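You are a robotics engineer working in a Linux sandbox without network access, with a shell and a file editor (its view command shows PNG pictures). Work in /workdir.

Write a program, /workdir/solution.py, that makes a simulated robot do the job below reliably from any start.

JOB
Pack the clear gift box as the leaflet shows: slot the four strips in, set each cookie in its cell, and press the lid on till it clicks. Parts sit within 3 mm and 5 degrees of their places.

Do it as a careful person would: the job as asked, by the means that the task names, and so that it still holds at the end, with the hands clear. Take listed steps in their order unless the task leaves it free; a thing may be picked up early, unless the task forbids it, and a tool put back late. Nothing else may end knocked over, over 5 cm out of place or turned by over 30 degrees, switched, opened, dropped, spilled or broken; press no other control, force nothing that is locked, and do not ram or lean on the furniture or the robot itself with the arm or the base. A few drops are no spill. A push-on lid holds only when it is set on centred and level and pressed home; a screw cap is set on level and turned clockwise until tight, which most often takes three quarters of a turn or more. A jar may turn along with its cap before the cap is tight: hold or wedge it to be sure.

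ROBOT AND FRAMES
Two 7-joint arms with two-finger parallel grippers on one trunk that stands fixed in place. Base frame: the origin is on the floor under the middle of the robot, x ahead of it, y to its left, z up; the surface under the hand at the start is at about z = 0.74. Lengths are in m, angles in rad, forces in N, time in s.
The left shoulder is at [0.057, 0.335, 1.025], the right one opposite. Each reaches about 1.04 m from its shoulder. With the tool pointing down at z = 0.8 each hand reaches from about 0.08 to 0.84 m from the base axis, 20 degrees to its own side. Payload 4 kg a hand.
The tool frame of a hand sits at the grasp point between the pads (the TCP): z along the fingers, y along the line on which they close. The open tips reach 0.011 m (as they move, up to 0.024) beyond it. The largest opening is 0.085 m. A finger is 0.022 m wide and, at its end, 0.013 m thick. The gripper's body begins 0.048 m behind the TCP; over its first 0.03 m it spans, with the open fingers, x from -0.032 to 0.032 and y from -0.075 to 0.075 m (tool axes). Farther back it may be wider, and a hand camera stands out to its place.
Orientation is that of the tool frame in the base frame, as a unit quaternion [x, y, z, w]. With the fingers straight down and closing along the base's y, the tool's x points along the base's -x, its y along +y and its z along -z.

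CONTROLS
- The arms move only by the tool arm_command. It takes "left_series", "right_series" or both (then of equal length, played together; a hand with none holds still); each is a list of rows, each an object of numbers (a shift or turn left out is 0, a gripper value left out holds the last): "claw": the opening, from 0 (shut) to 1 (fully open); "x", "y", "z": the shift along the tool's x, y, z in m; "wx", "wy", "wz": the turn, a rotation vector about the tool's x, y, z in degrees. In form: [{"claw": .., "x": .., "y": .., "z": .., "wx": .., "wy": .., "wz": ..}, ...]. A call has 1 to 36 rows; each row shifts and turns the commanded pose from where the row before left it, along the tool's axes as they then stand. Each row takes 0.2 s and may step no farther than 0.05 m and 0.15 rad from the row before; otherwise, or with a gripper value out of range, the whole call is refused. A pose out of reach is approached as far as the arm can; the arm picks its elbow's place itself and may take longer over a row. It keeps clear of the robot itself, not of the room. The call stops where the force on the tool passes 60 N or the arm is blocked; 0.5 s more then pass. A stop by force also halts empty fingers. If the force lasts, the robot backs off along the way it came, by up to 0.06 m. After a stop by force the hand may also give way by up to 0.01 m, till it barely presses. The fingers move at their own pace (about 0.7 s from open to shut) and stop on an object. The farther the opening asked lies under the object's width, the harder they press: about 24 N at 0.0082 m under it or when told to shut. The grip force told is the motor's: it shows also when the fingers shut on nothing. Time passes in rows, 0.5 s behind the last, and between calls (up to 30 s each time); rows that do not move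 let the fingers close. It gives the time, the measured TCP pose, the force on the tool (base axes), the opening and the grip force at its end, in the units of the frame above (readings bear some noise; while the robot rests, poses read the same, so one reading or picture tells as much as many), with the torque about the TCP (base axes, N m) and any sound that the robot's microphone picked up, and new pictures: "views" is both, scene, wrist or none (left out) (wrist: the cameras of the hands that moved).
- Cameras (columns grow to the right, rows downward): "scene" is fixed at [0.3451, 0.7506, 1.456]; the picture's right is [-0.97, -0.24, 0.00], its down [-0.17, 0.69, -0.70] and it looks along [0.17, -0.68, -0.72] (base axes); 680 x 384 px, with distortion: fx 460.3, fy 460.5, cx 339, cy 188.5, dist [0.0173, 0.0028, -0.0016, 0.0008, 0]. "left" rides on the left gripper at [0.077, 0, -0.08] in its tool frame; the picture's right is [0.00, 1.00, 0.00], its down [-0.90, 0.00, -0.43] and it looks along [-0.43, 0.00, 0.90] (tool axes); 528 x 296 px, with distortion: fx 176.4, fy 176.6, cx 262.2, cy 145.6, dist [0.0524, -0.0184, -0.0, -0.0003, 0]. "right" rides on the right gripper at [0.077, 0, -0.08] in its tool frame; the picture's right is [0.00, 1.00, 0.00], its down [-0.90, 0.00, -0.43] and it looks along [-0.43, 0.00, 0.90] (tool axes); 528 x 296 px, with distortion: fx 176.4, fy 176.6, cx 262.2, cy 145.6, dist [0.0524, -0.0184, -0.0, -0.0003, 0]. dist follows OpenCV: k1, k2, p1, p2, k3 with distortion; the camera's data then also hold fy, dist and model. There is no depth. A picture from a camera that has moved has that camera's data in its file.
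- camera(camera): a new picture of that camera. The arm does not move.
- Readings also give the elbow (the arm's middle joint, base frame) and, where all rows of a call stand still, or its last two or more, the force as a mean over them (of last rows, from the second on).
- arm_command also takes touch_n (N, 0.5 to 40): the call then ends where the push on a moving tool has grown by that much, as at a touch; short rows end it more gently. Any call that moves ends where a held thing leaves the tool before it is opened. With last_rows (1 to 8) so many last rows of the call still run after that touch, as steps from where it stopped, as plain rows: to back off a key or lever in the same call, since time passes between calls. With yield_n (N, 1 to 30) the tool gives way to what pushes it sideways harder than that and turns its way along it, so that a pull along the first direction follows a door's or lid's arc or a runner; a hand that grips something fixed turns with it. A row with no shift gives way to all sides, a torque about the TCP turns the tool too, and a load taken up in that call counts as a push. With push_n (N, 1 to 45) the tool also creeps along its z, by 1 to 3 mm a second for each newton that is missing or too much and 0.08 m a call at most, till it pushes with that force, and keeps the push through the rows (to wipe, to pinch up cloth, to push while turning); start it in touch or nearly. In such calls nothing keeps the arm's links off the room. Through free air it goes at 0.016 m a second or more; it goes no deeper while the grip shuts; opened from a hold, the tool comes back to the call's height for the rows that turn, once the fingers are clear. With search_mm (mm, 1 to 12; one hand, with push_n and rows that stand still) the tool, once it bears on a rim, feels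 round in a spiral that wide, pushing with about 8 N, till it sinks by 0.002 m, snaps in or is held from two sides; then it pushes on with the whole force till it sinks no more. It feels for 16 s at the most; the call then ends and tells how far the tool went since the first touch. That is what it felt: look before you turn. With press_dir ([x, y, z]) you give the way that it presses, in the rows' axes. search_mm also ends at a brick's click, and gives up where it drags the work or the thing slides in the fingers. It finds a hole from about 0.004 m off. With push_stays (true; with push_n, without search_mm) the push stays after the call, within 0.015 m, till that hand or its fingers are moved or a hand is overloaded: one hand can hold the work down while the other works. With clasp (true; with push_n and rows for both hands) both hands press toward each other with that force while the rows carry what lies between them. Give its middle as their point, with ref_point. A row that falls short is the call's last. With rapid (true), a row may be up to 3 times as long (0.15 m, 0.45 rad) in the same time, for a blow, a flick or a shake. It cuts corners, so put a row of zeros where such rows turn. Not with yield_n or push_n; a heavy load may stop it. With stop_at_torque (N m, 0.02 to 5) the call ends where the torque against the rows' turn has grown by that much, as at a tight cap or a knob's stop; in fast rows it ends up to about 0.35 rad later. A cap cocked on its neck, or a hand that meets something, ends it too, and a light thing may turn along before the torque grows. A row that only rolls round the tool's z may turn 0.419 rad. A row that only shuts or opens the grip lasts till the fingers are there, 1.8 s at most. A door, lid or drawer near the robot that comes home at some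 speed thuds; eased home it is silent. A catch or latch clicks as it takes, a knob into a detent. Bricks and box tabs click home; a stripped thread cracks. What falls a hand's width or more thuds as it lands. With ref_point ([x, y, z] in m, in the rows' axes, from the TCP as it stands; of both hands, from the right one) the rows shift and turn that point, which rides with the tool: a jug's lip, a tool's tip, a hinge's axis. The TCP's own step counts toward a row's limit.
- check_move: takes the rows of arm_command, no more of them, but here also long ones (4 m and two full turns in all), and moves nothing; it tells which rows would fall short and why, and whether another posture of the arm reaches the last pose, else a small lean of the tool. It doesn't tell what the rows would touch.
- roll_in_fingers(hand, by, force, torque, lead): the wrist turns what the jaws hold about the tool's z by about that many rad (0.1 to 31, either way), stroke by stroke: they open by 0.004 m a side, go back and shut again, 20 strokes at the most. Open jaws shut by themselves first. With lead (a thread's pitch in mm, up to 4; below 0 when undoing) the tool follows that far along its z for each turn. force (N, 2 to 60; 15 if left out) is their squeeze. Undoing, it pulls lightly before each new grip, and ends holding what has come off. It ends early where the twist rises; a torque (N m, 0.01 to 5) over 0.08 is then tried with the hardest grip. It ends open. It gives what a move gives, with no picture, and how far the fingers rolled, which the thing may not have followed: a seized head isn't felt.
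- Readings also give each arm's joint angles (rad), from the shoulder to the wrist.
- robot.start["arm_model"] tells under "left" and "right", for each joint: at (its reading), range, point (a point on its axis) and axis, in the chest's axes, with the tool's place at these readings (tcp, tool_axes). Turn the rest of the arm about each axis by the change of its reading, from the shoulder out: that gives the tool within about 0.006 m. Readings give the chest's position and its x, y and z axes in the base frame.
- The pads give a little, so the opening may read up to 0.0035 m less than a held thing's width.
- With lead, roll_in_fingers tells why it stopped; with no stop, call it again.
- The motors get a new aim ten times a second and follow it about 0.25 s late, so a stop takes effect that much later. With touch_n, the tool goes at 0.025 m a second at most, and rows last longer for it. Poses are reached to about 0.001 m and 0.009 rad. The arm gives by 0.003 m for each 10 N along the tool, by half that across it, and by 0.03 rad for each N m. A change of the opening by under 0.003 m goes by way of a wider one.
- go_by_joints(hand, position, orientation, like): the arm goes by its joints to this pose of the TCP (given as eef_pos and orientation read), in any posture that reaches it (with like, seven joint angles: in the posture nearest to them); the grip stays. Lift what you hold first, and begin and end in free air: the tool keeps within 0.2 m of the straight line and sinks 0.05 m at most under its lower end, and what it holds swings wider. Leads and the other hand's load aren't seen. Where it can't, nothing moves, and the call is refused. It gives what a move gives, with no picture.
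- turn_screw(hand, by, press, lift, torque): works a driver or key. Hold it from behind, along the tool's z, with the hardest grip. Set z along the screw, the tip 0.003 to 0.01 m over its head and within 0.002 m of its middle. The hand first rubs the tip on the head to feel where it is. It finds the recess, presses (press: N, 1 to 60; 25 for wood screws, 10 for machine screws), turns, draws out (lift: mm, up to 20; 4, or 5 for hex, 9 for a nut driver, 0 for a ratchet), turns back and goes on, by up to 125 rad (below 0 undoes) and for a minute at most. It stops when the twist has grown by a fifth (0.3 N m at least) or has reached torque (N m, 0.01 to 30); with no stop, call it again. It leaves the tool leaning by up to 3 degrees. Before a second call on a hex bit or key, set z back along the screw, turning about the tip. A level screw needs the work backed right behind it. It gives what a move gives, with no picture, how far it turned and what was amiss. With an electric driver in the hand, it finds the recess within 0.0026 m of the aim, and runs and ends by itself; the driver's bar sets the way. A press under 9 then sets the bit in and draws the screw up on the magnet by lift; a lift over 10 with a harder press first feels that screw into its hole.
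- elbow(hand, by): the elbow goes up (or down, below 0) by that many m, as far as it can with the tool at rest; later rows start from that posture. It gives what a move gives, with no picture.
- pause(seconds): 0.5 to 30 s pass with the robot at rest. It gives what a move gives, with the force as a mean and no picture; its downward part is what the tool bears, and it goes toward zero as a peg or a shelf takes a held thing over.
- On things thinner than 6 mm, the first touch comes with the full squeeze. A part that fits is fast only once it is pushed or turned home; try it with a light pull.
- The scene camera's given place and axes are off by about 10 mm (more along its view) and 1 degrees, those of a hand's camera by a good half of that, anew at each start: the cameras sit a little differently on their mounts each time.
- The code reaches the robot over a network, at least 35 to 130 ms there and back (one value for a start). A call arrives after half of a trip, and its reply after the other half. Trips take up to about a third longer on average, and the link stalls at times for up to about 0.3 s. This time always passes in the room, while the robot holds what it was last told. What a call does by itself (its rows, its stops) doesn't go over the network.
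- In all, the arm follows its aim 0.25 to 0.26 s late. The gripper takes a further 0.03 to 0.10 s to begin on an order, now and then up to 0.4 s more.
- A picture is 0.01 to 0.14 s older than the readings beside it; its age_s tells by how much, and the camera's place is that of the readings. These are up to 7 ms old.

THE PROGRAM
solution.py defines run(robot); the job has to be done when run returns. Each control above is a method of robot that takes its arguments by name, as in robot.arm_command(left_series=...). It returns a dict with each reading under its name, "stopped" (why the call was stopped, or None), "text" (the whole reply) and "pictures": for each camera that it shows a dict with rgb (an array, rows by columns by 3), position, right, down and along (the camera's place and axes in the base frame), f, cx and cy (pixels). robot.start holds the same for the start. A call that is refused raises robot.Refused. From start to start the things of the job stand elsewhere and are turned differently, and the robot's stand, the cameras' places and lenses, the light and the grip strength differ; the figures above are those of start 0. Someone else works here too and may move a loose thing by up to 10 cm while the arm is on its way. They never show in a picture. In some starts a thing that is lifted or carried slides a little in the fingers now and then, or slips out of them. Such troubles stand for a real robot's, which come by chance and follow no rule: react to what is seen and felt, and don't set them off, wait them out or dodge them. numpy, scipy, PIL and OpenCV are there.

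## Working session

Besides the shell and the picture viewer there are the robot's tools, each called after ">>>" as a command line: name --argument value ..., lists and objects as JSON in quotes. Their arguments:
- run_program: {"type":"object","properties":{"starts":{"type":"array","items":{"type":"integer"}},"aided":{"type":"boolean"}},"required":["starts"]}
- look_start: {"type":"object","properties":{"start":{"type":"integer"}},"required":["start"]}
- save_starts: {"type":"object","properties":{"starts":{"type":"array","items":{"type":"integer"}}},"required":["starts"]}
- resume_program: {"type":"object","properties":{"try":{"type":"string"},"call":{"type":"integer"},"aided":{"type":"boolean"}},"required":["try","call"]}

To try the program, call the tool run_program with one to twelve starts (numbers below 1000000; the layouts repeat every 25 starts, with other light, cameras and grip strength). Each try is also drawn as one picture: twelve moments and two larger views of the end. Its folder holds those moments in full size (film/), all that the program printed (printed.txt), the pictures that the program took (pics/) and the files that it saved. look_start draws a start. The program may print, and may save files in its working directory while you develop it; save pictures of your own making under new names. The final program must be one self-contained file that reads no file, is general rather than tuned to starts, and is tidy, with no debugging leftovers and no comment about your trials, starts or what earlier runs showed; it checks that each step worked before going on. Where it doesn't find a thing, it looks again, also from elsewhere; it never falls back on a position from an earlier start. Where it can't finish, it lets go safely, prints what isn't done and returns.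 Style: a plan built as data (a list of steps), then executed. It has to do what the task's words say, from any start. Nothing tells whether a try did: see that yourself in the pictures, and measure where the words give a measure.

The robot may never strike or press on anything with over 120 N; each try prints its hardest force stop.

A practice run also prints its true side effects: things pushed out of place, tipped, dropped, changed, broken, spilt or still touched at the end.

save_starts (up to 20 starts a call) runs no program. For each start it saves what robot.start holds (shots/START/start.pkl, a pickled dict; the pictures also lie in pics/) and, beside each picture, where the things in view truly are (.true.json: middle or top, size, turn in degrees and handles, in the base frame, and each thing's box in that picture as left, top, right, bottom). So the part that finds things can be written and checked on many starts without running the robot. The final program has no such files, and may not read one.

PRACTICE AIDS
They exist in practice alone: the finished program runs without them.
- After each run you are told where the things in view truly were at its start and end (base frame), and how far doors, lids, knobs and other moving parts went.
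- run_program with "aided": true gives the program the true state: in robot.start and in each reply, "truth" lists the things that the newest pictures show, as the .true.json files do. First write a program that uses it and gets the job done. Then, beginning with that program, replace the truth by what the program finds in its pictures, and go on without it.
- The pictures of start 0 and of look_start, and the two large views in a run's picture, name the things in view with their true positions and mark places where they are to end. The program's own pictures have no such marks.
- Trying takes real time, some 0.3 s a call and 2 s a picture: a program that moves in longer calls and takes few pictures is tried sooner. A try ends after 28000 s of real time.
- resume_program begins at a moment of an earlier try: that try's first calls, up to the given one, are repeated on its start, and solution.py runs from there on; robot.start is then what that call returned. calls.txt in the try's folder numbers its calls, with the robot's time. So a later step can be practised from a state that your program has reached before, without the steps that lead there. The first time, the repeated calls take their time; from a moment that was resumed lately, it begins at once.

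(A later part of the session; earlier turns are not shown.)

```bash
cd /workdir/dev; cp -r src src_v12; python mkfinal.py; wc -l ../solution.py; sed -n 1,500p ../solution.py
```

```text
undefined set()
never read {None, '_', '__init__'}
unused in top_edge {'eye'}
unused in top_and_ends {'eye'}
unused in lid_edge {'eye'}
1436 lines; over 120: 0 max 120
1435 ../solution.py
"""Pack the clear gift box: slot in four strips, set nine cookies, press on the lid.

A pose is [x, y, z, yaw, pitch, roll] in metres and radians.  For a hand, zero angles mean fingers
straight down with the camera behind them (toward -x); positive pitch points the fingers forward.
"""
from dataclasses import dataclass
from itertools import cycle, product
from typing import Callable

import cv2
import numpy as np
from scipy.ndimage import map_coordinates
from scipy.optimize import least_squares
from scipy.spatial.transform import Rotation

MM = 0.001
DEG = np.pi / 180
QUARTER = np.pi / 2
TABLE = 0.74

# The robot.
TOOL_AXES = np.diag([-1.0, 1.0, -1.0])
CAMERA_PLACE = np.array([-77, 0, 80]) * MM
CAMERA_TILT = 25.5 * DEG
CAMERA_AXES = np.array([[0, np.cos(CAMERA_TILT), np.sin(CAMERA_TILT)],
                        [1, 0, 0],
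                        [0, np.sin(CAMERA_TILT), -np.cos(CAMERA_TILT)]])
SHOULDER = np.array([0.06, 0.335, 1.025])
ARM_REACH = (0.255, 0.722)
WRIST_TO_TCP = 0.3095
WRIST_TURN = (5 * DEG, 285 * DEG)
POSTURE = [-0.4, 0.55, -0.7, 1.4, 0.35, 1.4, 1.1]
WIDEST = 85 * MM
TRAVEL = TABLE + 95 * MM
HOVER = TABLE + 66 * MM


class Setback(Exception):
    """A step did not come off and has to be begun afresh."""


# ---------------------------------------------------------------- poses

def pose_of(x=0.0, y=0.0, z=0.0, yaw=0.0, pitch=0.0, roll=0.0):
    return np.array([x, y, z, yaw, pitch, roll], float)


def axes_of(pose):
    return Rotation.from_euler("ZYX", pose[3:6] * [1, -1, 1]).as_matrix()


def nearest_angle(angle, near, period=2 * np.pi):
    return angle + period * np.round((near - angle) / period)


def pose_from(place, axes, near_yaw=0.0):
    yaw, pitch, roll = Rotation.from_matrix(axes).as_euler("ZYX")
    return np.r_[place, nearest_angle(yaw, near_yaw), -pitch, roll]


def carry(pose, points):
    """Points given in a body's frame, in the frame in which its pose is given."""
    return pose[:3] + np.asarray(points) @ axes_of(pose).T


def local(pose, points):
    return (np.asarray(points) - pose[:3]) @ axes_of(pose)


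def compose(first, second):
    return pose_from(carry(first, second[:3]), axes_of(first) @ axes_of(second), first[3] + second[3])


def inverse(pose):
    return pose_from(local(pose, np.zeros(3)), axes_of(pose).T, -pose[3])


def at_height(pose, z):
    return np.r_[pose[:2], z, pose[3:]]


def levelled(pose):
    return pose_of(*pose[:4])


def apart(first, second):
    return float(np.hypot(*(first[:2] - second[:2])))


def block(*spans):
    """The corners of a block from its spans in x, y and z."""
    return np.array(list(product(*spans)), float)


def lathe(*profile):
    """The corners of a round body from its radii and heights in millimetres."""
    turns = np.linspace(0, 2 * np.pi, 36, endpoint=False)
    return np.array([(radius * np.cos(turn), radius * np.sin(turn), z) for radius, z in profile for turn in turns]) * MM


def fingertip(opening):
    """How far the fingertips reach beyond the TCP at an opening."""
    return np.sqrt((57 * MM) ** 2 - (opening / 2 - 6.5 * MM) ** 2) - 32.9 * MM


# ---------------------------------------------------------------- pictures

class View:
    """A picture of a hand's camera, and the geometry that ties it to the room."""

    def __init__(self, picture, tool, opening, mount):
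        self.rgb = cv2.GaussianBlur(np.float32(picture["rgb"]), (0, 0), 0.6)
        self.focal = np.array([picture["f"], picture.get("fy", picture["f"])])
        self.middle = np.array([picture["cx"], picture["cy"]])
        self.distortion = np.array(picture.get("dist", np.zeros(5)))
        self.tool, self.opening = tool, opening
        self.remount(mount)
        self.clear = self.beside_fingers()

    def remount(self, mount):
        """Place the camera; mount is its shift and turn from the nominal seat on the hand."""
        self.mount = mount
        self.eye = carry(self.tool, CAMERA_PLACE + mount[:3])
        self.axes = axes_of(self.tool) @ Rotation.from_rotvec(mount[3:]).as_matrix() @ CAMERA_AXES

    def slopes(self, points):
        seen = (points - self.eye) @ self.axes
        return seen[..., :2] / np.maximum(seen[..., 2:], 1e-3)

    def pixels(self, points):
        x, y = np.moveaxis(np.clip(self.slopes(points), -1.8, 1.8), -1, 0)
        k1, k2, p1, p2, k3 = self.distortion
        r2 = np.minimum(x * x + y * y, 3.3)
        gain = 1 + r2 * (k1 + r2 * (k2 + r2 * k3))
        bent = [x * gain + 2 * p1 * x * y + p2 * (r2 + 2 * x * x),
                y * gain + 2 * p2 * x * y + p1 * (r2 + 2 * y * y)]
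        return np.stack(bent, -1) * self.focal + self.middle

    def beside_fingers(self):
        """A mask of the pixels that the hand's own fingers leave free."""
        mask = np.ones(self.rgb.shape[:2], np.float32)
        inner, tip = self.opening / 2, -fingertip(self.opening)
        parts = [((-12, 12), (0, 14), (0, 40)), ((-14, 14), (1, 19), (36, 62)), ((-13, 13), (10, 33), (45, 62)),
                 ((-18, 18), (1 - 0.4 * inner / MM, 24), (62, 85)), ((-11, 11), (24, 62), (63, 85))]
        for part, side in product(parts, (1, -1)):
            corners = (block(*part) * MM + [0, inner, tip]) * [1, side, 1]
            hull = cv2.convexHull(np.int32(np.round(self.pixels(carry(self.tool, corners)))))
            cv2.fillConvexPoly(mask, hull, 0)
        mask[:2] = mask[-2:] = mask[:, :2] = mask[:, -2:] = 0
        return mask

    def colours(self, pixels):
        """The colours at pixels, and whether each lies in the free part of the picture."""
        where = [pixels[..., 1], pixels[..., 0]]
        rgb = [map_coordinates(self.rgb[..., k], where, order=1, mode="nearest") for k in range(3)]
        return np.stack(rgb, -1), map_coordinates(self.clear, where, order=0) > 0.5

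    def chart(self, pose, half, step):
        """The picture laid on the x-y plane of a pose: colours, free mask and the grid's points."""
        ticks = np.arange(-round(half / step), round(half / step) + 1) * step
        x, y = np.meshgrid(ticks, ticks, indexing="ij")
        points = carry(pose, np.dstack([x, y, 0 * x]))
        pixels = np.float32(self.pixels(points))
        rgb = cv2.remap(self.rgb, pixels, None, cv2.INTER_LINEAR, borderMode=cv2.BORDER_REPLICATE)
        return rgb, cv2.remap(self.clear, pixels, None, cv2.INTER_NEAREST) > 0.5, points


@dataclass
class Shape:
    """A convex thing: its corners, how its edge stands out, and which of its outline is usable."""
    corners: np.ndarray
    contrast: Callable
    usable: Callable = None


def outline(view, shape, pose):
    """Points of the body along its outline in a view, their pixels and outward normals."""
    slopes = view.slopes(carry(pose, shape.corners))
    ring = cv2.convexHull(np.float32(slopes), returnPoints=False).ravel()
    ring = np.r_[ring, ring[0]]
    run = np.r_[0, np.cumsum(np.linalg.norm(np.diff(slopes[ring], axis=0), axis=1))] * view.focal[0]
    stations = np.linspace(0, run[-1], int(np.clip(run[-1] / 2, 24, 400)), endpoint=False) + 0.5
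    points, ahead = (np.stack([np.interp(at, run, axis) for axis in shape.corners[ring].T], -1)
                     for at in (stations, stations + 0.1))
    pixels = view.pixels(carry(pose, points))
    along = view.pixels(carry(pose, ahead)) - pixels
    normals = along[:, ::-1] * [1, -1] / (np.linalg.norm(along, axis=1, keepdims=True) + 1e-12)
    keep = view.colours(pixels)[1]
    if shape.usable:
        keep &= shape.usable(points, local(pose, view.eye))
    return points[keep], pixels[keep], normals[keep]


def find_edges(view, shape, pose, reach):
    """Search up to reach pixels across the expected outline for the thing's edge."""
    points, pixels, normals = outline(view, shape, pose)
    steps = np.arange(-reach - 1, reach + 1.1, 0.25)
    colours, free = view.colours(pixels[:, None] + steps[:, None] * normals[:, None])
    strength = shape.contrast(colours[:, :-8], colours[:, 8:]) * (free[:, :-8] & free[:, 8:])
    steps, best = steps[4:-4], strength.argmax(1)
    peak = strength.max(1, keepdims=True)
    weights = np.maximum(strength - 0.6 * peak, 0) * (abs(steps - steps[best, None]) < 2) + 1e-12
    edges = pixels + (weights @ steps / weights.sum(1))[:, None] * normals
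    found = (peak[:, 0] > 1) & (best > 0) & (best < len(steps) - 1)
    return points[found], edges[found], normals[found], len(points)


def fit(views, shapes, guess, spread, reaches=(8, 4, 2.5), swell=0.0):
    """Fit a pose to the edges of a thing's shapes; gives it and the share of their outline that agrees.

    spread says how far the pose may be from the guess, in the thing's own axes (0: not at all).
    With six more numbers in it, the views' camera mount is fitted as well.
    swell says by how many pixels the outline may be wider or narrower all round.
    """
    spread = np.array(spread, float)
    loose, mount, pairs = spread > 0, views[0].mount, list(product(views, shapes))

    def pose_at(scaled):
        change = np.zeros(len(spread))
        change[loose] = scaled[1:] * spread[loose]
        if len(change) > 6:
            for view in views:
                view.remount(mount + change[6:])
        return compose(guess, change[:6])

    def misses(scaled):
        pose = pose_at(scaled)
        across = [((view.pixels(carry(pose, points)) - edges) * normals).sum(1)
                  for (view, _), (points, edges, normals, _) in zip(pairs, seen)]
        return np.concatenate(across) + swell * np.tanh(scaled[0])

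    scaled = np.zeros(1 + loose.sum())
    for reach in reaches:
        seen = [find_edges(view, shape, pose_at(scaled), reach) for view, shape in pairs]
        scaled = least_squares(lambda s: np.r_[misses(s), 0.3 * s], scaled, f_scale=0.5,
                               loss="soft_l1" if reach > 4 else "cauchy").x
    expected = max(sum(item[3] for item in seen), 20)
    return pose_at(scaled), (abs(misses(scaled)) < 1).sum() / expected


# ---------------------------------------------------------------- hands

def row_between(before, after):
    shift = local(before, after[:3]) @ TOOL_AXES
    turn = Rotation.from_matrix(axes_of(before).T @ axes_of(after)).as_rotvec() @ TOOL_AXES
    return dict(zip(("x", "y", "z", "wx", "wy", "wz"), np.r_[shift, turn / DEG].tolist()))


def subdivide(corners, step):
    """The poses along straight lines through some corners, a row apart."""
    poses = [corners[0]]
    for corner in corners[1:]:
        change = corner - poses[-1]
        count = max(np.linalg.norm(change[:3]) / step, np.hypot(change[3], np.hypot(*change[4:])) / 0.131, 1e-9)
        poses += list(np.linspace(poses[-1], corner, int(np.ceil(count)) + 1)[1:])
    return poses


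@dataclass
class Load:
    """What a hand carries, its pose in the hand, and the hand's pose for setting it back."""
    name: str
    width: float
    held: np.ndarray
    source: np.ndarray


class Hand:
    """One arm: its readings, its moves and its camera."""

    def __init__(self, robot, name):
        self.robot, self.name = robot, name
        self.side = 1 if name == "left" else -1
        self.shoulder = SHOULDER * [1, self.side, 1]
        self.mount = np.zeros(6)
        self.level = 0.0
        self.biases = []
        self.load = None
        self.cramped = False
        self.read(robot.start)
        self.aim = self.pose.copy()

    def read(self, reply):
        place = np.array(reply[self.name + "_eef_pos"]) - [0, 0, self.level]
        axes = Rotation.from_quat(reply[self.name + "_orientation"]).as_matrix() @ TOOL_AXES
        self.pose = pose_from(place, axes, self.bearing(place) + self.side * np.mean(WRIST_TURN))
        self.opening = reply[self.name + "_grip_width"]
        self.stopped = reply["stopped"]
        self.heard = reply.get("heard") or ""

    def bearing(self, place):
        return np.arctan2(*(place[:2] - self.shoulder[:2])[::-1])

    def turn(self, pose):
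        """How far the wrist is turned from the end of its range toward the other end."""
        return self.side * (pose[3] - self.bearing(pose))

    def overreach(self, pose):
        """How much too far from the shoulder the wrist is at a pose; below 0, how much too near."""
        distance = np.linalg.norm(carry(pose, [0, 0, WRIST_TO_TCP]) - self.shoulder)
        return distance - np.clip(distance, *ARM_REACH)

    def reaches(self, pose):
        return not self.overreach(pose) and WRIST_TURN[0] <= self.turn(pose) <= WRIST_TURN[1]

    def leaning(self, pose):
        """A pose with the hand leant over as far as the reach demands, up to ten degrees."""
        away = self.bearing(pose) - pose[3]
        for _ in range(50):
            pose = pose + np.sign(self.overreach(pose)) * 0.2 * DEG * pose_of(pitch=np.cos(away), roll=np.sin(away))
        return pose

    def within_reach(self, pose):
        """A pose shifted level, toward the shoulder or away from it, as far as the reach demands."""
        away = self.bearing(carry(pose, [0, 0, WRIST_TO_TCP]))
        while self.overreach(pose):
            pose = pose - np.sign(self.overreach(pose)) * MM * pose_of(np.cos(away), np.sin(away))
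        return pose

    def yaws(self, place, yaw, period):
        """The yaws alike to one, by a period, that the wrist can take at a place; nearest first."""
        alike = nearest_angle(yaw, self.pose[3], period) + period * np.arange(-48, 49)
        turns = self.side * (alike - self.bearing(place))
        alike = alike[(turns >= WRIST_TURN[0]) & (turns <= WRIST_TURN[1])]
        return sorted(alike, key=lambda angle: abs(angle - self.pose[3]))

    def facing(self, pose):
        """The pose of a thing whose two ends are alike, turned as suits the wrist best."""
        return compose(pose, pose_of(yaw=self.yaws(pose, pose[3], np.pi)[0] - pose[3]))

    def viewpoint(self, spot, height, yaw, pitch=0.0, roll=0.0):
        """The pose with the camera at a height over a spot, or as near to it as the reach allows."""
        pose = pose_of(*spot[:2], TABLE + height, yaw, pitch, roll)
        return self.within_reach(np.r_[carry(pose, -CAMERA_PLACE), pose[3:]])

    def command(self, rows, **options):
        self.read(self.robot.arm_command(**{self.name + "_series": rows}, **options))

    def move(self, *targets, opening=None, step=0.04, **options):
        """Go through poses in straight lines, easing out at the end; True unless the arm was stopped."""
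        poses = subdivide([self.aim, *targets], step)
        poses[1:-1] = [self.within_reach(pose) if pose[2] > TRAVEL - 6 * MM else pose for pose in poses[1:-1]]
        poses = subdivide(poses, 1.2 * step)
        last = poses[-1] - poses[-2]
        tail = min(3 * MM / (np.linalg.norm(last[:3]) + 1e-9), 0.5)
        poses[-1:] = np.linspace(poses[-1] - tail * last, poses[-1], 7)
        rows = [row_between(before, after) for before, after in zip(poses, poses[1:])]
        if opening is not None:
            rows[0]["claw"] = float(opening / WIDEST)
        for first in range(0, len(rows), 36):
            self.command(rows[first:first + 36], **options)
            if self.stopped:
                break
        self.follow(np.array(poses) if "push_n" not in options else self.pose[None])
        return not self.stopped

    def follow(self, path):
        """Keep track of the pose that the arm aims at, from which the next rows will count."""
        if self.stopped and "row's line" in self.stopped:
            path = np.linspace(path[:-1], path[1:], 30).reshape(-1, 6)
            self.aim = path[np.linalg.norm(path[:, :3] - self.pose[:3], axis=1).argmin()]
        elif self.stopped or np.linalg.norm((self.pose - path[-1])[:3]) > 8 * MM:
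            self.aim = self.pose.copy()
        else:
            self.aim = path[-1] + (self.pose - path[-1]) * [0.4, 0.4, 0.4, 0.12, 0.12, 0.12]

    def go(self, *targets, **options):
        for way in (targets, targets[-1:]):
            if not self.move(*way, **options):
                raise Setback(f"the {self.name} arm was stopped: {self.stopped}")
            if np.linalg.norm((self.pose - targets[-1])[:3]) < 4 * MM:
                return
        self.cramped = True
        raise Setback(f"the {self.name} arm fell short")

    def travel(self, target, **options):
        """Go to a pose by way of the height at which the fingers clear everything."""
        stops = [at_height(self.aim, TRAVEL)] if self.aim[2] < TRAVEL - 5 * MM else []
        stops += [at_height(target, TRAVEL)] if target[2] < TRAVEL - 5 * MM else []
        self.go(*map(self.leaning, stops), target, **options)

    def rise(self):
        if self.aim[2] < TRAVEL - 5 * MM:
            self.go(self.leaning(at_height(self.aim, TRAVEL)), step=0.02)

    def lower(self, pose, z, touch, step=1.5 * MM):
        """Go down over a pose to a height, stopping at a touch; gives how far above it the hand ends."""
        if not self.move(at_height(pose, z), step=step, touch_n=touch) and "row's line" not in self.stopped:
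            raise Setback(f"the {self.name} arm was stopped: {self.stopped}")
        return self.pose[2] - z

    def grip(self, opening):
        self.command([{"claw": float(opening / WIDEST)}])

    def holds(self):
        return self.load is not None and abs(self.opening - self.load.width) < min(self.load.width / 2, 5 * MM)

    def check_load(self):
        if not self.holds():
            raise Setback(f"the {self.load.name} is not between the fingers")

    def close_on(self, name, pose, width):
        self.grip(0)
        self.load = Load(name, width, compose(inverse(self.aim), pose), self.aim.copy())
        self.check_load()

    def take(self, name, pose, width, grasp):
        """Come down on a thing at a pose, close the fingers on it and lift it."""
        gap = self.lower(grasp, grasp[2], touch=3, step=4 * MM)
        if gap > 1.5 * MM:
            gap = self.lower(grasp, grasp[2], touch=3)
        if gap > 5 * MM:
            raise Setback(f"the fingers met something beside the {name}")
        self.close_on(name, pose, width)
        self.rise()

    def drag(self, top, way, opening, turn, **options):
        """Lay the fingertips on a thing's top and slide it along a way, with the hand at a turn to that way."""
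        yaw = self.yaws(top, np.arctan2(way[1], way[0]) + turn, np.pi)[0]
        start = pose_of(*top[:2], top[2] + fingertip(opening), yaw)
        self.travel(self.leaning(at_height(start, max(start[2] + 12 * MM, HOVER))), opening=opening)
        start = self.leaning(start)
        gap = self.lower(start, start[2] - 7 * MM, touch=2, step=MM) - 7 * MM
        if self.stopped and gap < 5 * MM:
            pressed = self.aim - pose_of(z=0.8 * MM)
            self.move(pressed, pressed + pose_of(*way[:2]), step=MM, **options)
        self.go(self.aim + pose_of(z=6 * MM), step=2 * MM)

    def release(self, opening):
        self.load = None
        self.grip(opening)
        self.rise()

    def put_back(self):
        """Set the load down where it was taken from."""
        source = self.load.source
        for _ in range(3):
            self.travel(self.leaning(at_height(source, source[2] + 30 * MM)))
            if self.lower(source, source[2] - 2 * MM, touch=4, step=3 * MM) < 9 * MM:
                break
        self.release(self.opening + 12 * MM)

    def back_off(self):
        """After a setback: get clear, with open fingers unless they still carry their load."""
        if not self.holds():
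            self.release(min(self.opening + 10 * MM, WIDEST))
        self.rise()
        if self.cramped:
            self.move(self.within_reach(at_height(self.aim, TABLE + 0.24)))
            self.take_posture()

    def look(self):
        picture = self.robot.camera(camera=self.name)["pictures"][self.name]
        given = np.array([picture["right"], picture["down"], picture["along"]]).T
        tool = pose_from(self.pose[:3], given @ CAMERA_AXES.T, self.pose[3])
        self.biases.append(picture["position"] - carry(tool, CAMERA_PLACE) - [0, 0, self.level])
        tool[:3] += (self.biases[-1] - np.mean(self.biases, axis=0)) / 2
        return View(picture, tool, self.opening, self.mount)

    def look_down(self, spot, height, opening=WIDEST):
        """A view from straight above a spot, with the least turn of the wrist that gets there."""
        poses = [self.viewpoint(spot, height, yaw, pitch * DEG)
                 for pitch in (-10, -20, -30) for yaw in self.yaws(spot, self.pose[3], 15 * DEG)]
        poses = [pose for pose in poses if self.reaches(pose)]
        self.travel(min(poses, key=lambda pose: round(apart(carry(pose, CAMERA_PLACE), spot), 3)),
                    opening=None if self.load else opening)
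        return self.look()

    def take_posture(self):
        self.cramped = False
        pose = pose_of(0.52, self.side * 0.33, 1.0, self.side * QUARTER, -15 * DEG)
        turned = Rotation.from_matrix(axes_of(pose) @ TOOL_AXES).as_quat()
        self.read(self.robot.go_by_joints(hand=self.name, position=pose[:3].tolist(),
                                          orientation=turned.tolist(), like=POSTURE))
        self.aim = self.pose.copy()

    def park(self):
        pose = pose_of(0.36, self.side * 0.49 + 0.03, 1.0, self.side * QUARTER)
        if apart(self.pose, pose) > 0.02:
            self.travel(pose)


# ---------------------------------------------------------------- the box

FLOOR = TABLE + 4 * MM
FLOOR_HALF = 77.2 * MM
RIM = TABLE + 36 * MM
GROOVE = 26.6 * MM
CELL = 53.3 * MM


def floor_edge(points, eye):
    """The floor's edge shows between the ribs, and only from inside its wall."""
    size = abs(points[:, :2])
    along = size.min(1)
    facing = (np.sign(points[:, :2]) * eye[:2])[np.arange(len(points)), size.argmax(1)]
    return (abs(along - GROOVE) > 13 * MM) & (along < 69 * MM) & (facing < 64 * MM)


def white_on_table(inside, outside):
```

```bash
cd /workdir/dev; sed -n 500,930p ../solution.py
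```

```text
def white_on_table(inside, outside):
    plausible = (outside[..., 1] > 0.3 * inside[..., 1]) & (inside[..., 2] > 0.7 * inside[..., 0])
    return (inside - outside)[..., 0] / 14 * plausible


BOX = Shape(block((-FLOOR_HALF, FLOOR_HALF), (-FLOOR_HALF, FLOOR_HALF), (0,)), white_on_table, floor_edge)


def along_line(chart, offset, step):
    """At each point of a chart, its mean along a line that passes at an offset in x or in y."""
    length, axis = round(0.14 / step), abs(offset[:2]).argmax()
    return cv2.blur(np.roll(chart, -round(offset[axis] / step), axis), (length, 2) if axis == 0 else (2, length))


def spot_box(view, around, near_yaw, strips, half=0.3):
    """The pose at which a square of the floor's size is whiter than all round it, and red at its strips."""
    step, best = 2.5 * MM, (0.0, None)
    margin = round((FLOOR_HALF + 13 * MM) / step)
    for yaw in near_yaw + np.arange(-45, 45, 3) * DEG:
        rgb, free, points = view.chart(pose_of(*around[:2], FLOOR, yaw), half, step)
        white, sides = np.log(rgb.min(2) + 20), []
        for axis, sign in product((0, 1), (1, -1)):
            rise = np.clip(np.roll(white, sign * 8, axis) - white, -0.3, 0.3) * free
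            sides.append(along_line(rise, sign * margin * step * np.eye(2)[axis], step))
        score = np.maximum(np.min(sides, 0) + np.mean(sides, 0), 0)
        if strips:
            rgb, free, _ = view.chart(pose_of(*around[:2], FLOOR + 18 * MM, yaw), half, step)
            red = np.clip(redness(rgb), 0, 0.25) * free
            score += len(strips) * np.min([along_line(red, strip.corners.mean(0), step) for strip in strips], 0)
        score = score[margin:-margin, margin:-margin]
        index = np.unravel_index(score.argmax(), score.shape)
        if score[index] > best[0]:
            best = score[index], pose_of(*points[margin:, margin:][index], yaw)
    if best[1] is None:
        return None
    pose, agreement = fit([view], [BOX, *strips], best[1], [0.01, 0.01, 0.01, 0.1, 0, 0])
    return at_height(pose, FLOOR) if agreement > 0.6 and len(outline(view, BOX, pose)[0]) > 35 else None


def in_box(box, places, margin=10 * MM):
    return abs(local(box, places)[..., :2]).max(-1) < FLOOR_HALF + margin


def fit_box(view, guess, strips):
    """The box's pose by its floor, with the strips that are in it as a guide; None if they disagree."""
    fits = [fit([view], [BOX, *strips], guess, [0.01, 0.01, 0, 0.1, 0, 0], reaches)
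            for reaches in ((8, 4, 2.5), (30, 15, 6, 2.5))]
    pose, agreement = max(fits, key=lambda item: item[1])
    pose = fit([view], [BOX], pose, [0.003, 0.003, 0, 0.02, 0, 0], (2.5,))[0]
    return pose if agreement > 0.7 else None


def calibrate(hand, box):
    """Find how the camera sits on the hand from views of the box's floor; gives the box's true pose."""
    views = []
    for turn, height, pitch, roll in [(20, 0.21, 5, 0), (60, 0.17, -22, 0), (100, 0.17, 0, 22),
                                      (130, 0.25, 5, 0), (160, 0.17, -10, -22), (200, 0.17, 8, 0),
                                      (240, 0.21, -22, 0)]:
        yaw = hand.bearing(box) + hand.side * turn * DEG
        spot = carry(pose_of(*box[:3], yaw), [-0.015 - 0.001 * max(pitch + 22, 0), 0, 0])
        hand.travel(hand.viewpoint(spot, height, yaw, pitch * DEG, roll * DEG))
        views.append(hand.look())
    box, agreement = fit(views, [BOX], box, [0.02, 0.02, 0.002, 0.1, 0, 0] + [0.01] * 3 + [0.015] * 3,
                         reaches=(45, 30, 18, 9, 4, 2.5))
    if agreement < 0.75:
        raise Setback("the views of the box disagree")
    hand.mount = views[0].mount
    hand.level += box[2] - FLOOR
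    hand.pose[2] -= box[2] - FLOOR
    hand.aim[2] -= box[2] - FLOOR
    return at_height(box, FLOOR)


# ---------------------------------------------------------------- strips

STRIP_HALF = 77 * MM
STRIP_WIDTH = 3 * MM
STRIP_HEIGHT = 24 * MM
RACK_TOP = TABLE + 32 * MM
STRIP_TOP = FLOOR + STRIP_HEIGHT
STRIP_HELD = pose_of(z=-9 * MM)
STRIP_OPENING = 20 * MM


def crimson(rgb):
    return rgb[..., 0] - 2 * rgb[..., 1] + rgb[..., 2]


def redness(rgb):
    return crimson(rgb) / (rgb.sum(-1) + 30)


def red_on_other(inside, outside):
    return (crimson(inside) - crimson(outside)) / 9 * (redness(inside) > 0.08)


def pink_on_other(inside, outside):
    return (crimson(inside) - crimson(outside)) / 4 * (redness(inside) > 0)


def top_edge(points, eye):
    return points[:, 2] > STRIP_HEIGHT - 0.1 * MM


def top_and_ends(points, eye):
    """At a grazing angle a strip's side mirrors its surroundings, which hides its lower edge."""
    return (points[:, 2] > -0.1 * MM) | (abs(points[:, 1]) < 1.4 * MM)


STRIP = Shape(block((-STRIP_HALF, STRIP_HALF), (-1.5 * MM, 1.5 * MM), (-STRIP_HEIGHT, 0)), red_on_other, top_and_ends)


def groove(turn, side):
    """Where the middle of a strip's top belongs in the box."""
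    return compose(pose_of(yaw=turn), pose_of(0, side * GROOVE, STRIP_HEIGHT))


def slotted(turn, side):
    """A strip as a part of the box; its top edge shows even through the lid."""
    return Shape(carry(groove(turn, side), STRIP.corners), pink_on_other, top_edge)


def red_bars(view, around, half=0.2):
    """Rough poses of the straight red things of a strip's length that show in a view, even where they cross."""
    rgb, free, _ = view.chart(pose_of(*around[:2], RACK_TOP - STRIP_HEIGHT / 2), half, MM)
    red = cv2.dilate(np.uint8((redness(rgb) > 0.14) & free) * 255, np.ones((3, 3)))
    middle, found, bars = len(red) // 2, [], []
    for yaw in np.arange(0, 180, 1.5):
        turn = cv2.getRotationMatrix2D((middle, middle), -yaw, 1)
        turned = cv2.warpAffine(red, turn, red.shape, flags=cv2.INTER_NEAREST)
        lines = cv2.erode(cv2.morphologyEx(turned, cv2.MORPH_CLOSE, np.ones((5, 1))), np.ones((101, 1)), borderValue=0)
        _, _, stats, centres = cv2.connectedComponentsWithStats(lines)
        for (_, _, width, length, area), (y, x) in zip(stats[1:], centres[1:]):
            if 15 < length < 95 and width < 45:
                place = carry(pose_of(*around[:2], RACK_TOP, yaw * DEG), [(x - middle) * MM, (y - middle) * MM, 0])
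                found.append((area, pose_of(*place, yaw * DEG)))
    for _, bar in sorted(found, key=lambda item: -item[0]):
        if all(apart(bar, known) > 15 * MM or abs(np.sin(bar[3] - known[3])) > 0.35 for known in bars):
            bars.append(bar)
    return bars


def standing_strips(view, around):
    """The poses of the strips that stand apart from each other in a view from aslant."""
    rgb, free, points = view.chart(pose_of(*around[:2], RACK_TOP - STRIP_HEIGHT / 2), 0.2, MM)
    red = cv2.morphologyEx(np.uint8((redness(rgb) > 0.2) & free), cv2.MORPH_CLOSE, np.ones((7, 7)))
    _, labels, stats, _ = cv2.connectedComponentsWithStats(red)
    strips = []
    for label in np.flatnonzero(stats[:, cv2.CC_STAT_AREA] > 300):
        spots = points[labels == label][:, :2]
        axes = np.linalg.eigh(np.cov(spots.T))[1]
        low, high = np.percentile(spots @ axes, [0.5, 99.5], axis=0)
        width, length = high - low
        if label and 0.13 < length < 0.19 and width < 0.04:
            strips.append(pose_of(*axes @ (low + high) / 2, RACK_TOP, np.arctan2(axes[1, 1], axes[0, 1])))
    return strips


def notches_up(view, strip):
    """Whether a strip, seen aslant, has its two notches in its upper edge; None if that is unclear."""
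    gaps = []
    for depth in (3 * MM, STRIP_HEIGHT - 3 * MM):
        face = np.sign(local(strip, view.eye)[1]) * (1.5 * MM if depth > STRIP_HEIGHT / 2 else -1.5 * MM)
        along = np.arange(-10, 10.1, 0.5) * MM
        points = [[(side * GROOVE + x, face, -depth) for x in along] for side in (1, -1)]
        red = redness(view.colours(view.pixels(carry(strip, points)))[0])
        gaps.append((np.median(red, 1) - red[:, abs(along) < 4 * MM].min(1)).mean())
    return gaps[0] > gaps[1] if abs(gaps[0] - gaps[1]) > 0.05 else None


# ---------------------------------------------------------------- a fallen strip

SLAB = Shape(block((-STRIP_HALF, STRIP_HALF), (-STRIP_HEIGHT / 2, STRIP_HEIGHT / 2), (-1.5 * MM, 1.5 * MM)),
             red_on_other)
SLAB_OPENING = 30 * MM
SLAB_DEPTH = fingertip(STRIP_HEIGHT) - 3 * MM
SLAB_GRASPS = np.array([0, 12, -12, 30, -30, 55, -55]) * MM
EXCHANGE = pose_of(0.54, 0.1, 0.88, 240 * DEG, 30 * DEG)


def on_edge(slab, side):
    """The pose of a fallen strip with the edge on one side taken as its top."""
    return compose(slab, pose_of(0, side * STRIP_HEIGHT / 2, roll=-side * QUARTER))


def upright(slab):
    return abs(slab[5]) > 70 * DEG


def is_racked(slab, box):
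    level = abs(slab[2] + STRIP_HEIGHT / 2 - RACK_TOP) < 5 * MM and abs(slab[4]) < 2.5 * DEG
    return level and upright(slab) and not in_box(box, slab[:3], 25 * MM)


def is_slotted(bar, box, strips):
    return any(abs(local(levelled(bar), carry(box, strip.corners))[:, 1]).max() < 8 * MM for strip in strips)


def fallen_strip(views, box, strips):
    """The pose of the face of a strip under the cameras that is neither slotted nor racked, or None."""
    def overhead(pose, radius):
        return min(apart(pose, view.eye) for view in views) < radius

    starts = [pose_of(z=-depth, roll=roll * DEG) for depth in (0, 24 * MM) for roll in (-45, 0, 45, 90)]
    bars, best = [], (None, 0.6)
    for view in views:
        bars += [bar for bar in red_bars(view, view.eye) if apart(bar, view.eye) < 0.14 and overhead(bar, 0.08)
                 and not is_slotted(bar, box, strips) and all(apart(bar, known) > 8 * MM for known in bars)]
    for bar in bars:
        fits = [fit(views, [SLAB], bar + start, [0.01, 0.01, 0.01, 0.1, 0.1, 0.5], (10, 5, 2.5)) for start in starts]
        slab, agreement = max(fits, key=lambda item: item[1])
        slab[5] = nearest_angle(slab[5], 0, np.pi)
        stowed = is_racked(slab, box) or is_slotted(slab, box, strips)
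        if agreement > best[1] and overhead(slab, 0.06) and not stowed:
            best = slab, agreement
    return best[0]


def crowding(view, slab, box, strips):
    """For each grasp along a fallen strip, what share of the room for a finger is taken on its right and left."""
    face = pose_of(*slab[:5])
    rgb, _, points = view.chart(face, 70 * MM, 2 * MM)
    (x, y, _), z, spots = local(face, points).transpose(2, 0, 1), points[..., 2], local(box, points)
    flare = 5 * MM + 0.2 * (RIM - z)
    near = in_box(box, points, 2 * MM + flare)
    taken = near & ~in_box(box, points, 2 * MM - flare) & (z < RIM - MM)
    taken |= ~near & (z < STRIP_TOP) & (redness(rgb) > np.where(z < TABLE + 12 * MM, -0.03, 0.18))
    for strip in strips:
        middle, half = strip.corners.mean(0) - [0, 0, 3 * MM], np.ptp(strip.corners, axis=0) / 2
        taken |= (abs(spots - middle) < half + 2 * MM).all(-1)
    return np.array([[taken[(abs(x - along) < 13 * MM) & (abs(y - side * 23 * MM) < 7.5 * MM)].mean()
                      for side in (-1, 1)] for along in SLAB_GRASPS])


# ---------------------------------------------------------------- cookies

COOKIE_WIDTH = 35 * MM
COOKIE_WAIST = 12.5 * MM
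COOKIE_HEIGHT = 26 * MM
COOKIE_FOOT = TABLE + 2 * MM
COOKIE_OPENING = 50 * MM
COOKIE_BOUND = 0.36
SLIDE_OPENING = 12 * MM
PINCH_PITCHES = np.arange(0, -41, -4) * DEG


def yellowness(rgb):
    return ((rgb[..., 0] + rgb[..., 1]) / 2 - rgb[..., 2]) / (rgb.sum(-1) + 30)


def yellow_on_other(inside, outside):
    return (yellowness(inside) - yellowness(outside)) / 0.025


def cream_on_grey(inside, outside):
    return (yellowness(inside) - yellowness(outside)) / 0.003


def dark_on_light(inside, outside):
    return (outside - inside)[..., 1] / 8 * (inside[..., 1] < 0.75 * outside[..., 1])


def light_on_dark(inside, outside):
    return (inside - outside).mean(-1) / 6


def dome(radius, widest=13):
    return lathe((radius, widest), (radius - 0.6, widest + 3), (radius / 2 + 4.5, 21), (7.3, 25), (3, 26))


COOKIES = {"white": Shape(dome(14.7), light_on_dark),
           "yellow": Shape(dome(16.4, 15.5), yellow_on_other),
           "brown": Shape(dome(17.2), dark_on_light)}
LEAST_AGREEMENT = {"white": 0.72, "yellow": 0.55, "brown": 0.55}
BOXED_AGREEMENT = 0.57
BOXED_COOKIES = {**COOKIES, "white": Shape(dome(16.6), cream_on_grey)}


def ring(radius, z, count=24):
    turns = np.linspace(0, 2 * np.pi, count, endpoint=False)
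    return np.c_[radius * np.cos(turns), radius * np.sin(turns), np.full(count, z)]


def kind_of(view, pose):
    """Which cookie stands at a pose, by the colour of its dome and the mark on its top."""
    flank, free = view.colours(view.pixels(carry(pose, ring(10 * MM, 22 * MM))))
    top = view.colours(view.pixels(carry(pose, np.vstack([ring(r * MM, COOKIE_HEIGHT) for r in (0.5, 2, 3.5)]))))[0]
    flank, light = np.median(flank, axis=0), np.median(view.rgb[..., 1])
    mark = top[:, 1] / (flank[1] + 1)
    if free.mean() < 0.8:
        return None
    if yellowness(flank) > 0.19 and redness(flank) < 0.05 and mark.min() < 0.95:
        return "yellow"
    if flank[1] < 0.5 * light and mark.max() > 2:
        return "brown"
    if yellowness(flank) < 0.08 and abs(redness(flank)) < 0.05 and flank[1] > 0.8 * light and mark.min() > 0.85:
        return "white"
    return None


def round_things(view, half):
    """Poses near the point under a camera at which something of a cookie's size stands out."""
    step = 2 * MM
    rgb, free, points = view.chart(pose_of(*view.eye[:2], TABLE + 17 * MM), half, step)
    shade = cv2.GaussianBlur(np.log(rgb + 25), (0, 0), 1)
    steps = []
    for way in ring(1, 0, 16)[:, :2]:
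        inner, edge, outer = (np.roll(shade, np.int32(np.round(-way * radius * MM / step)), (0, 1))
                              for radius in (11, 17, 23))
        steps.append(np.maximum(np.linalg.norm(inner - outer, axis=2), np.linalg.norm(inner - edge, axis=2)))
    score = cv2.GaussianBlur(np.sort(steps, axis=0)[1:7].mean(0), (0, 0), 1.5) * free
    peaks = (score == cv2.dilate(score, np.ones((13, 13)))) & (score > 0.06)
    peaks &= np.linalg.norm((points - view.eye)[..., :2], axis=2) < half - 24 * MM
    return [pose_of(*point[:2], COOKIE_FOOT) for point in points[peaks]]


def fit_cookie(view, kind, guess):
    """The pose of a cookie of a kind near a guess, and how well it agrees with the view."""
    shape = COOKIES[kind]
    _, pixels, normals = outline(view, shape, guess)
    shifts = block(np.arange(-10.5, 11, 1.5), np.arange(-10.5, 11, 1.5), (0,)) * MM
    pixels = pixels + (view.pixels(guess[:3] + shifts) - view.pixels(guess[:3]))[:, None]
    contrast = shape.contrast(view.colours(pixels - normals)[0], view.colours(pixels + normals)[0])
    scores = np.clip(contrast, -1, 3).sum(1) / max(len(normals), 20)
    if scores.max() < 0.6:
        return guess, 0.0
    guess = guess + pose_of(*shifts[scores.argmax()])
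    pose, agreement = fit([view], [shape], guess, [0.004, 0.004, 0, 0, 0, 0], (3, 2.5), swell=1.3)
    return pose, agreement * (kind_of(view, pose) == kind)


def spot_cookies(view, kind, box, half):
    """The cookies of a kind that a view shows outside the box: their poses, and how sure each is."""
    fits = [fit_cookie(view, kind, guess) for guess in round_things(view, half) if not in_box(box, guess[:3])]
    return [(pose, sure) for pose, sure in fits if sure > LEAST_AGREEMENT[kind] and pose[1] < COOKIE_BOUND]


def pinch_point(pitch):
    """Where a cookie's waist lies in the hand: close to the tips, and to their lower corner."""
    return np.array([-9 * MM * np.sin(pitch), 0, 3 * MM - fingertip(COOKIE_WIDTH)])


def pinch_pose(place, yaw, pitch, held=None):
    """The hand's pose that brings a cookie's waist to a place."""
    pose = pose_of(*place[:3], yaw, pitch)
    return np.r_[carry(pose, -(pinch_point(pitch) if held is None else held)), pose[3:]]


def pinch_yaws(hand, place, pitch):
    """The yaws with which a hand at a pitch reaches a cookie on the table, and gets there."""
    def reached(yaw):
        return all(hand.reaches(pinch_pose([*place[:2], TABLE + z], yaw, pitch)) for z in (COOKIE_WAIST, 70 * MM))
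    return list(filter(reached, hand.yaws(place, 0.0, 7.5 * DEG)))


def least_pitch(hand, *places):
    """The smallest pitch with which a hand has a choice of yaws at all of some places."""
    fitting = (pitch for pitch in PINCH_PITCHES if all(len(pinch_yaws(hand, place, pitch)) > 4 for place in places))
    return next(fitting, -np.inf)


def clutter(view, cookie, yaw):
    """How many edges there are where the open fingers would come down beside a cookie."""
    rgb, free, _ = view.chart(pose_of(*cookie[:2], TABLE + 10 * MM, yaw), 44 * MM, 2 * MM)
    shade = np.log(rgb + 25)
    edges = np.hypot(*(np.linalg.norm(np.gradient(shade, axis=axis), axis=2) for axis in (0, 1))) * free
    return np.clip(edges[14:31, np.r_[:11, 34:45]] - 0.04, 0, 0.15).mean()


def release_pose(box, seat, yaw, pitch, held):
    """The lowest pose over a cell in which the opening fingers stay clear of strips and walls."""
    pose = pinch_pose(seat, yaw, pitch, held)
    tip = -fingertip(COOKIE_WIDTH)
    fingers = carry(pose, block((-11 * MM, 11 * MM), (-35 * MM, 35 * MM), (tip, tip + 10 * MM)))
    inside = abs(local(box, fingers)[:, :2]).max() < FLOOR_HALF - MM
    return at_height(pose, pose[2] + (STRIP_TOP if inside else RIM) + 2 * MM - fingers[:, 2].min())


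# ---------------------------------------------------------------- the lid

LID_HALF = 84.5 * MM
LID_TOP = TABLE + 12 * MM
LID_HOME = RIM + 3 * MM
LID_HELD = pose_of(z=-29 * MM)
KNOB_WIDTH = 27 * MM


def grey_on_table(inside, outside):
    return (crimson(inside) - crimson(outside)) / 5 * (redness(inside) < 0.06) * (yellowness(outside) < 0.08)


def lid_edge(points, eye):
    return abs(points[:, :2]).min(1) < LID_HALF - 6 * MM


LID = Shape(block((-LID_HALF, LID_HALF), (-LID_HALF, LID_HALF), (-1.5 * MM, 0)), grey_on_table, lid_edge)
KNOB = Shape(lathe((19, 0), (19, 1.5), (13.5, 27.5), (11.5, 29.5)), yellow_on_other)


def turn_lid(view, pose):
    """The lid's pose with the yaw at which its rim stands out best round the knob, and how well."""
    along = np.linspace(-70, 70, 15) * MM
    yaws = np.arange(-45, 45, 1.5) * DEG
    sides = [[carry(pose_of(yaw=yaw + side * QUARTER), np.c_[np.full(15, LID_HALF + across), along, np.zeros(15)])
              for across in (-5 * MM, 5 * MM)] for yaw, side in product(yaws, range(4))]
    colours, free = view.colours(view.pixels(carry(pose, np.array(sides))))
    over_green = (free.all(1) & (redness(colours[:, 1]) < -0.05)).reshape(len(yaws), -1)
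    steps = np.clip(grey_on_table(colours[:, 0], colours[:, 1]) / 2, -1, 1).reshape(len(yaws), -1)
    scores = (steps * over_green).sum(1)
    best = (np.roll(scores, 1) + scores + np.roll(scores, -1)).argmax()
    return compose(pose, pose_of(yaw=yaws[best])), scores[best] / max(over_green[best].sum(), 26)


def spot_lid(view, around, box, half=0.25):
    """The pose of the lid on the table, found by its golden knob; None if it is not in view."""
    rgb, free, points = view.chart(pose_of(*around[:2], LID_TOP + 12 * MM), half, 2 * MM)
    gold = np.uint8((yellowness(rgb) > 0.17) & free & ~in_box(box, points))
    count, labels, stats, _ = cv2.connectedComponentsWithStats(cv2.morphologyEx(gold, cv2.MORPH_CLOSE, np.ones((3, 3))))
    lids = []
    for label in range(1, count):
        if 120 < stats[label, cv2.CC_STAT_AREA] < 700:
            guess = pose_of(*points[labels == label].mean(0)[:2], LID_TOP)
            lids.append(turn_lid(view, fit([view], [KNOB], guess, [0.005, 0.005, 0, 0, 0, 0], (5, 2.5))[0]))
    lid, score = max(lids, key=lambda item: item[1], default=(None, 0))
    return lid if score > 0.7 else None


# ---------------------------------------------------------------- the work

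LOOKOUTS = [np.array(spot) for spot in product((0.38, 0.64), (-0.22, -0.02, 0.18, 0.38))]
SURVEY = [(np.array(spot), height) for height, spots in (
```

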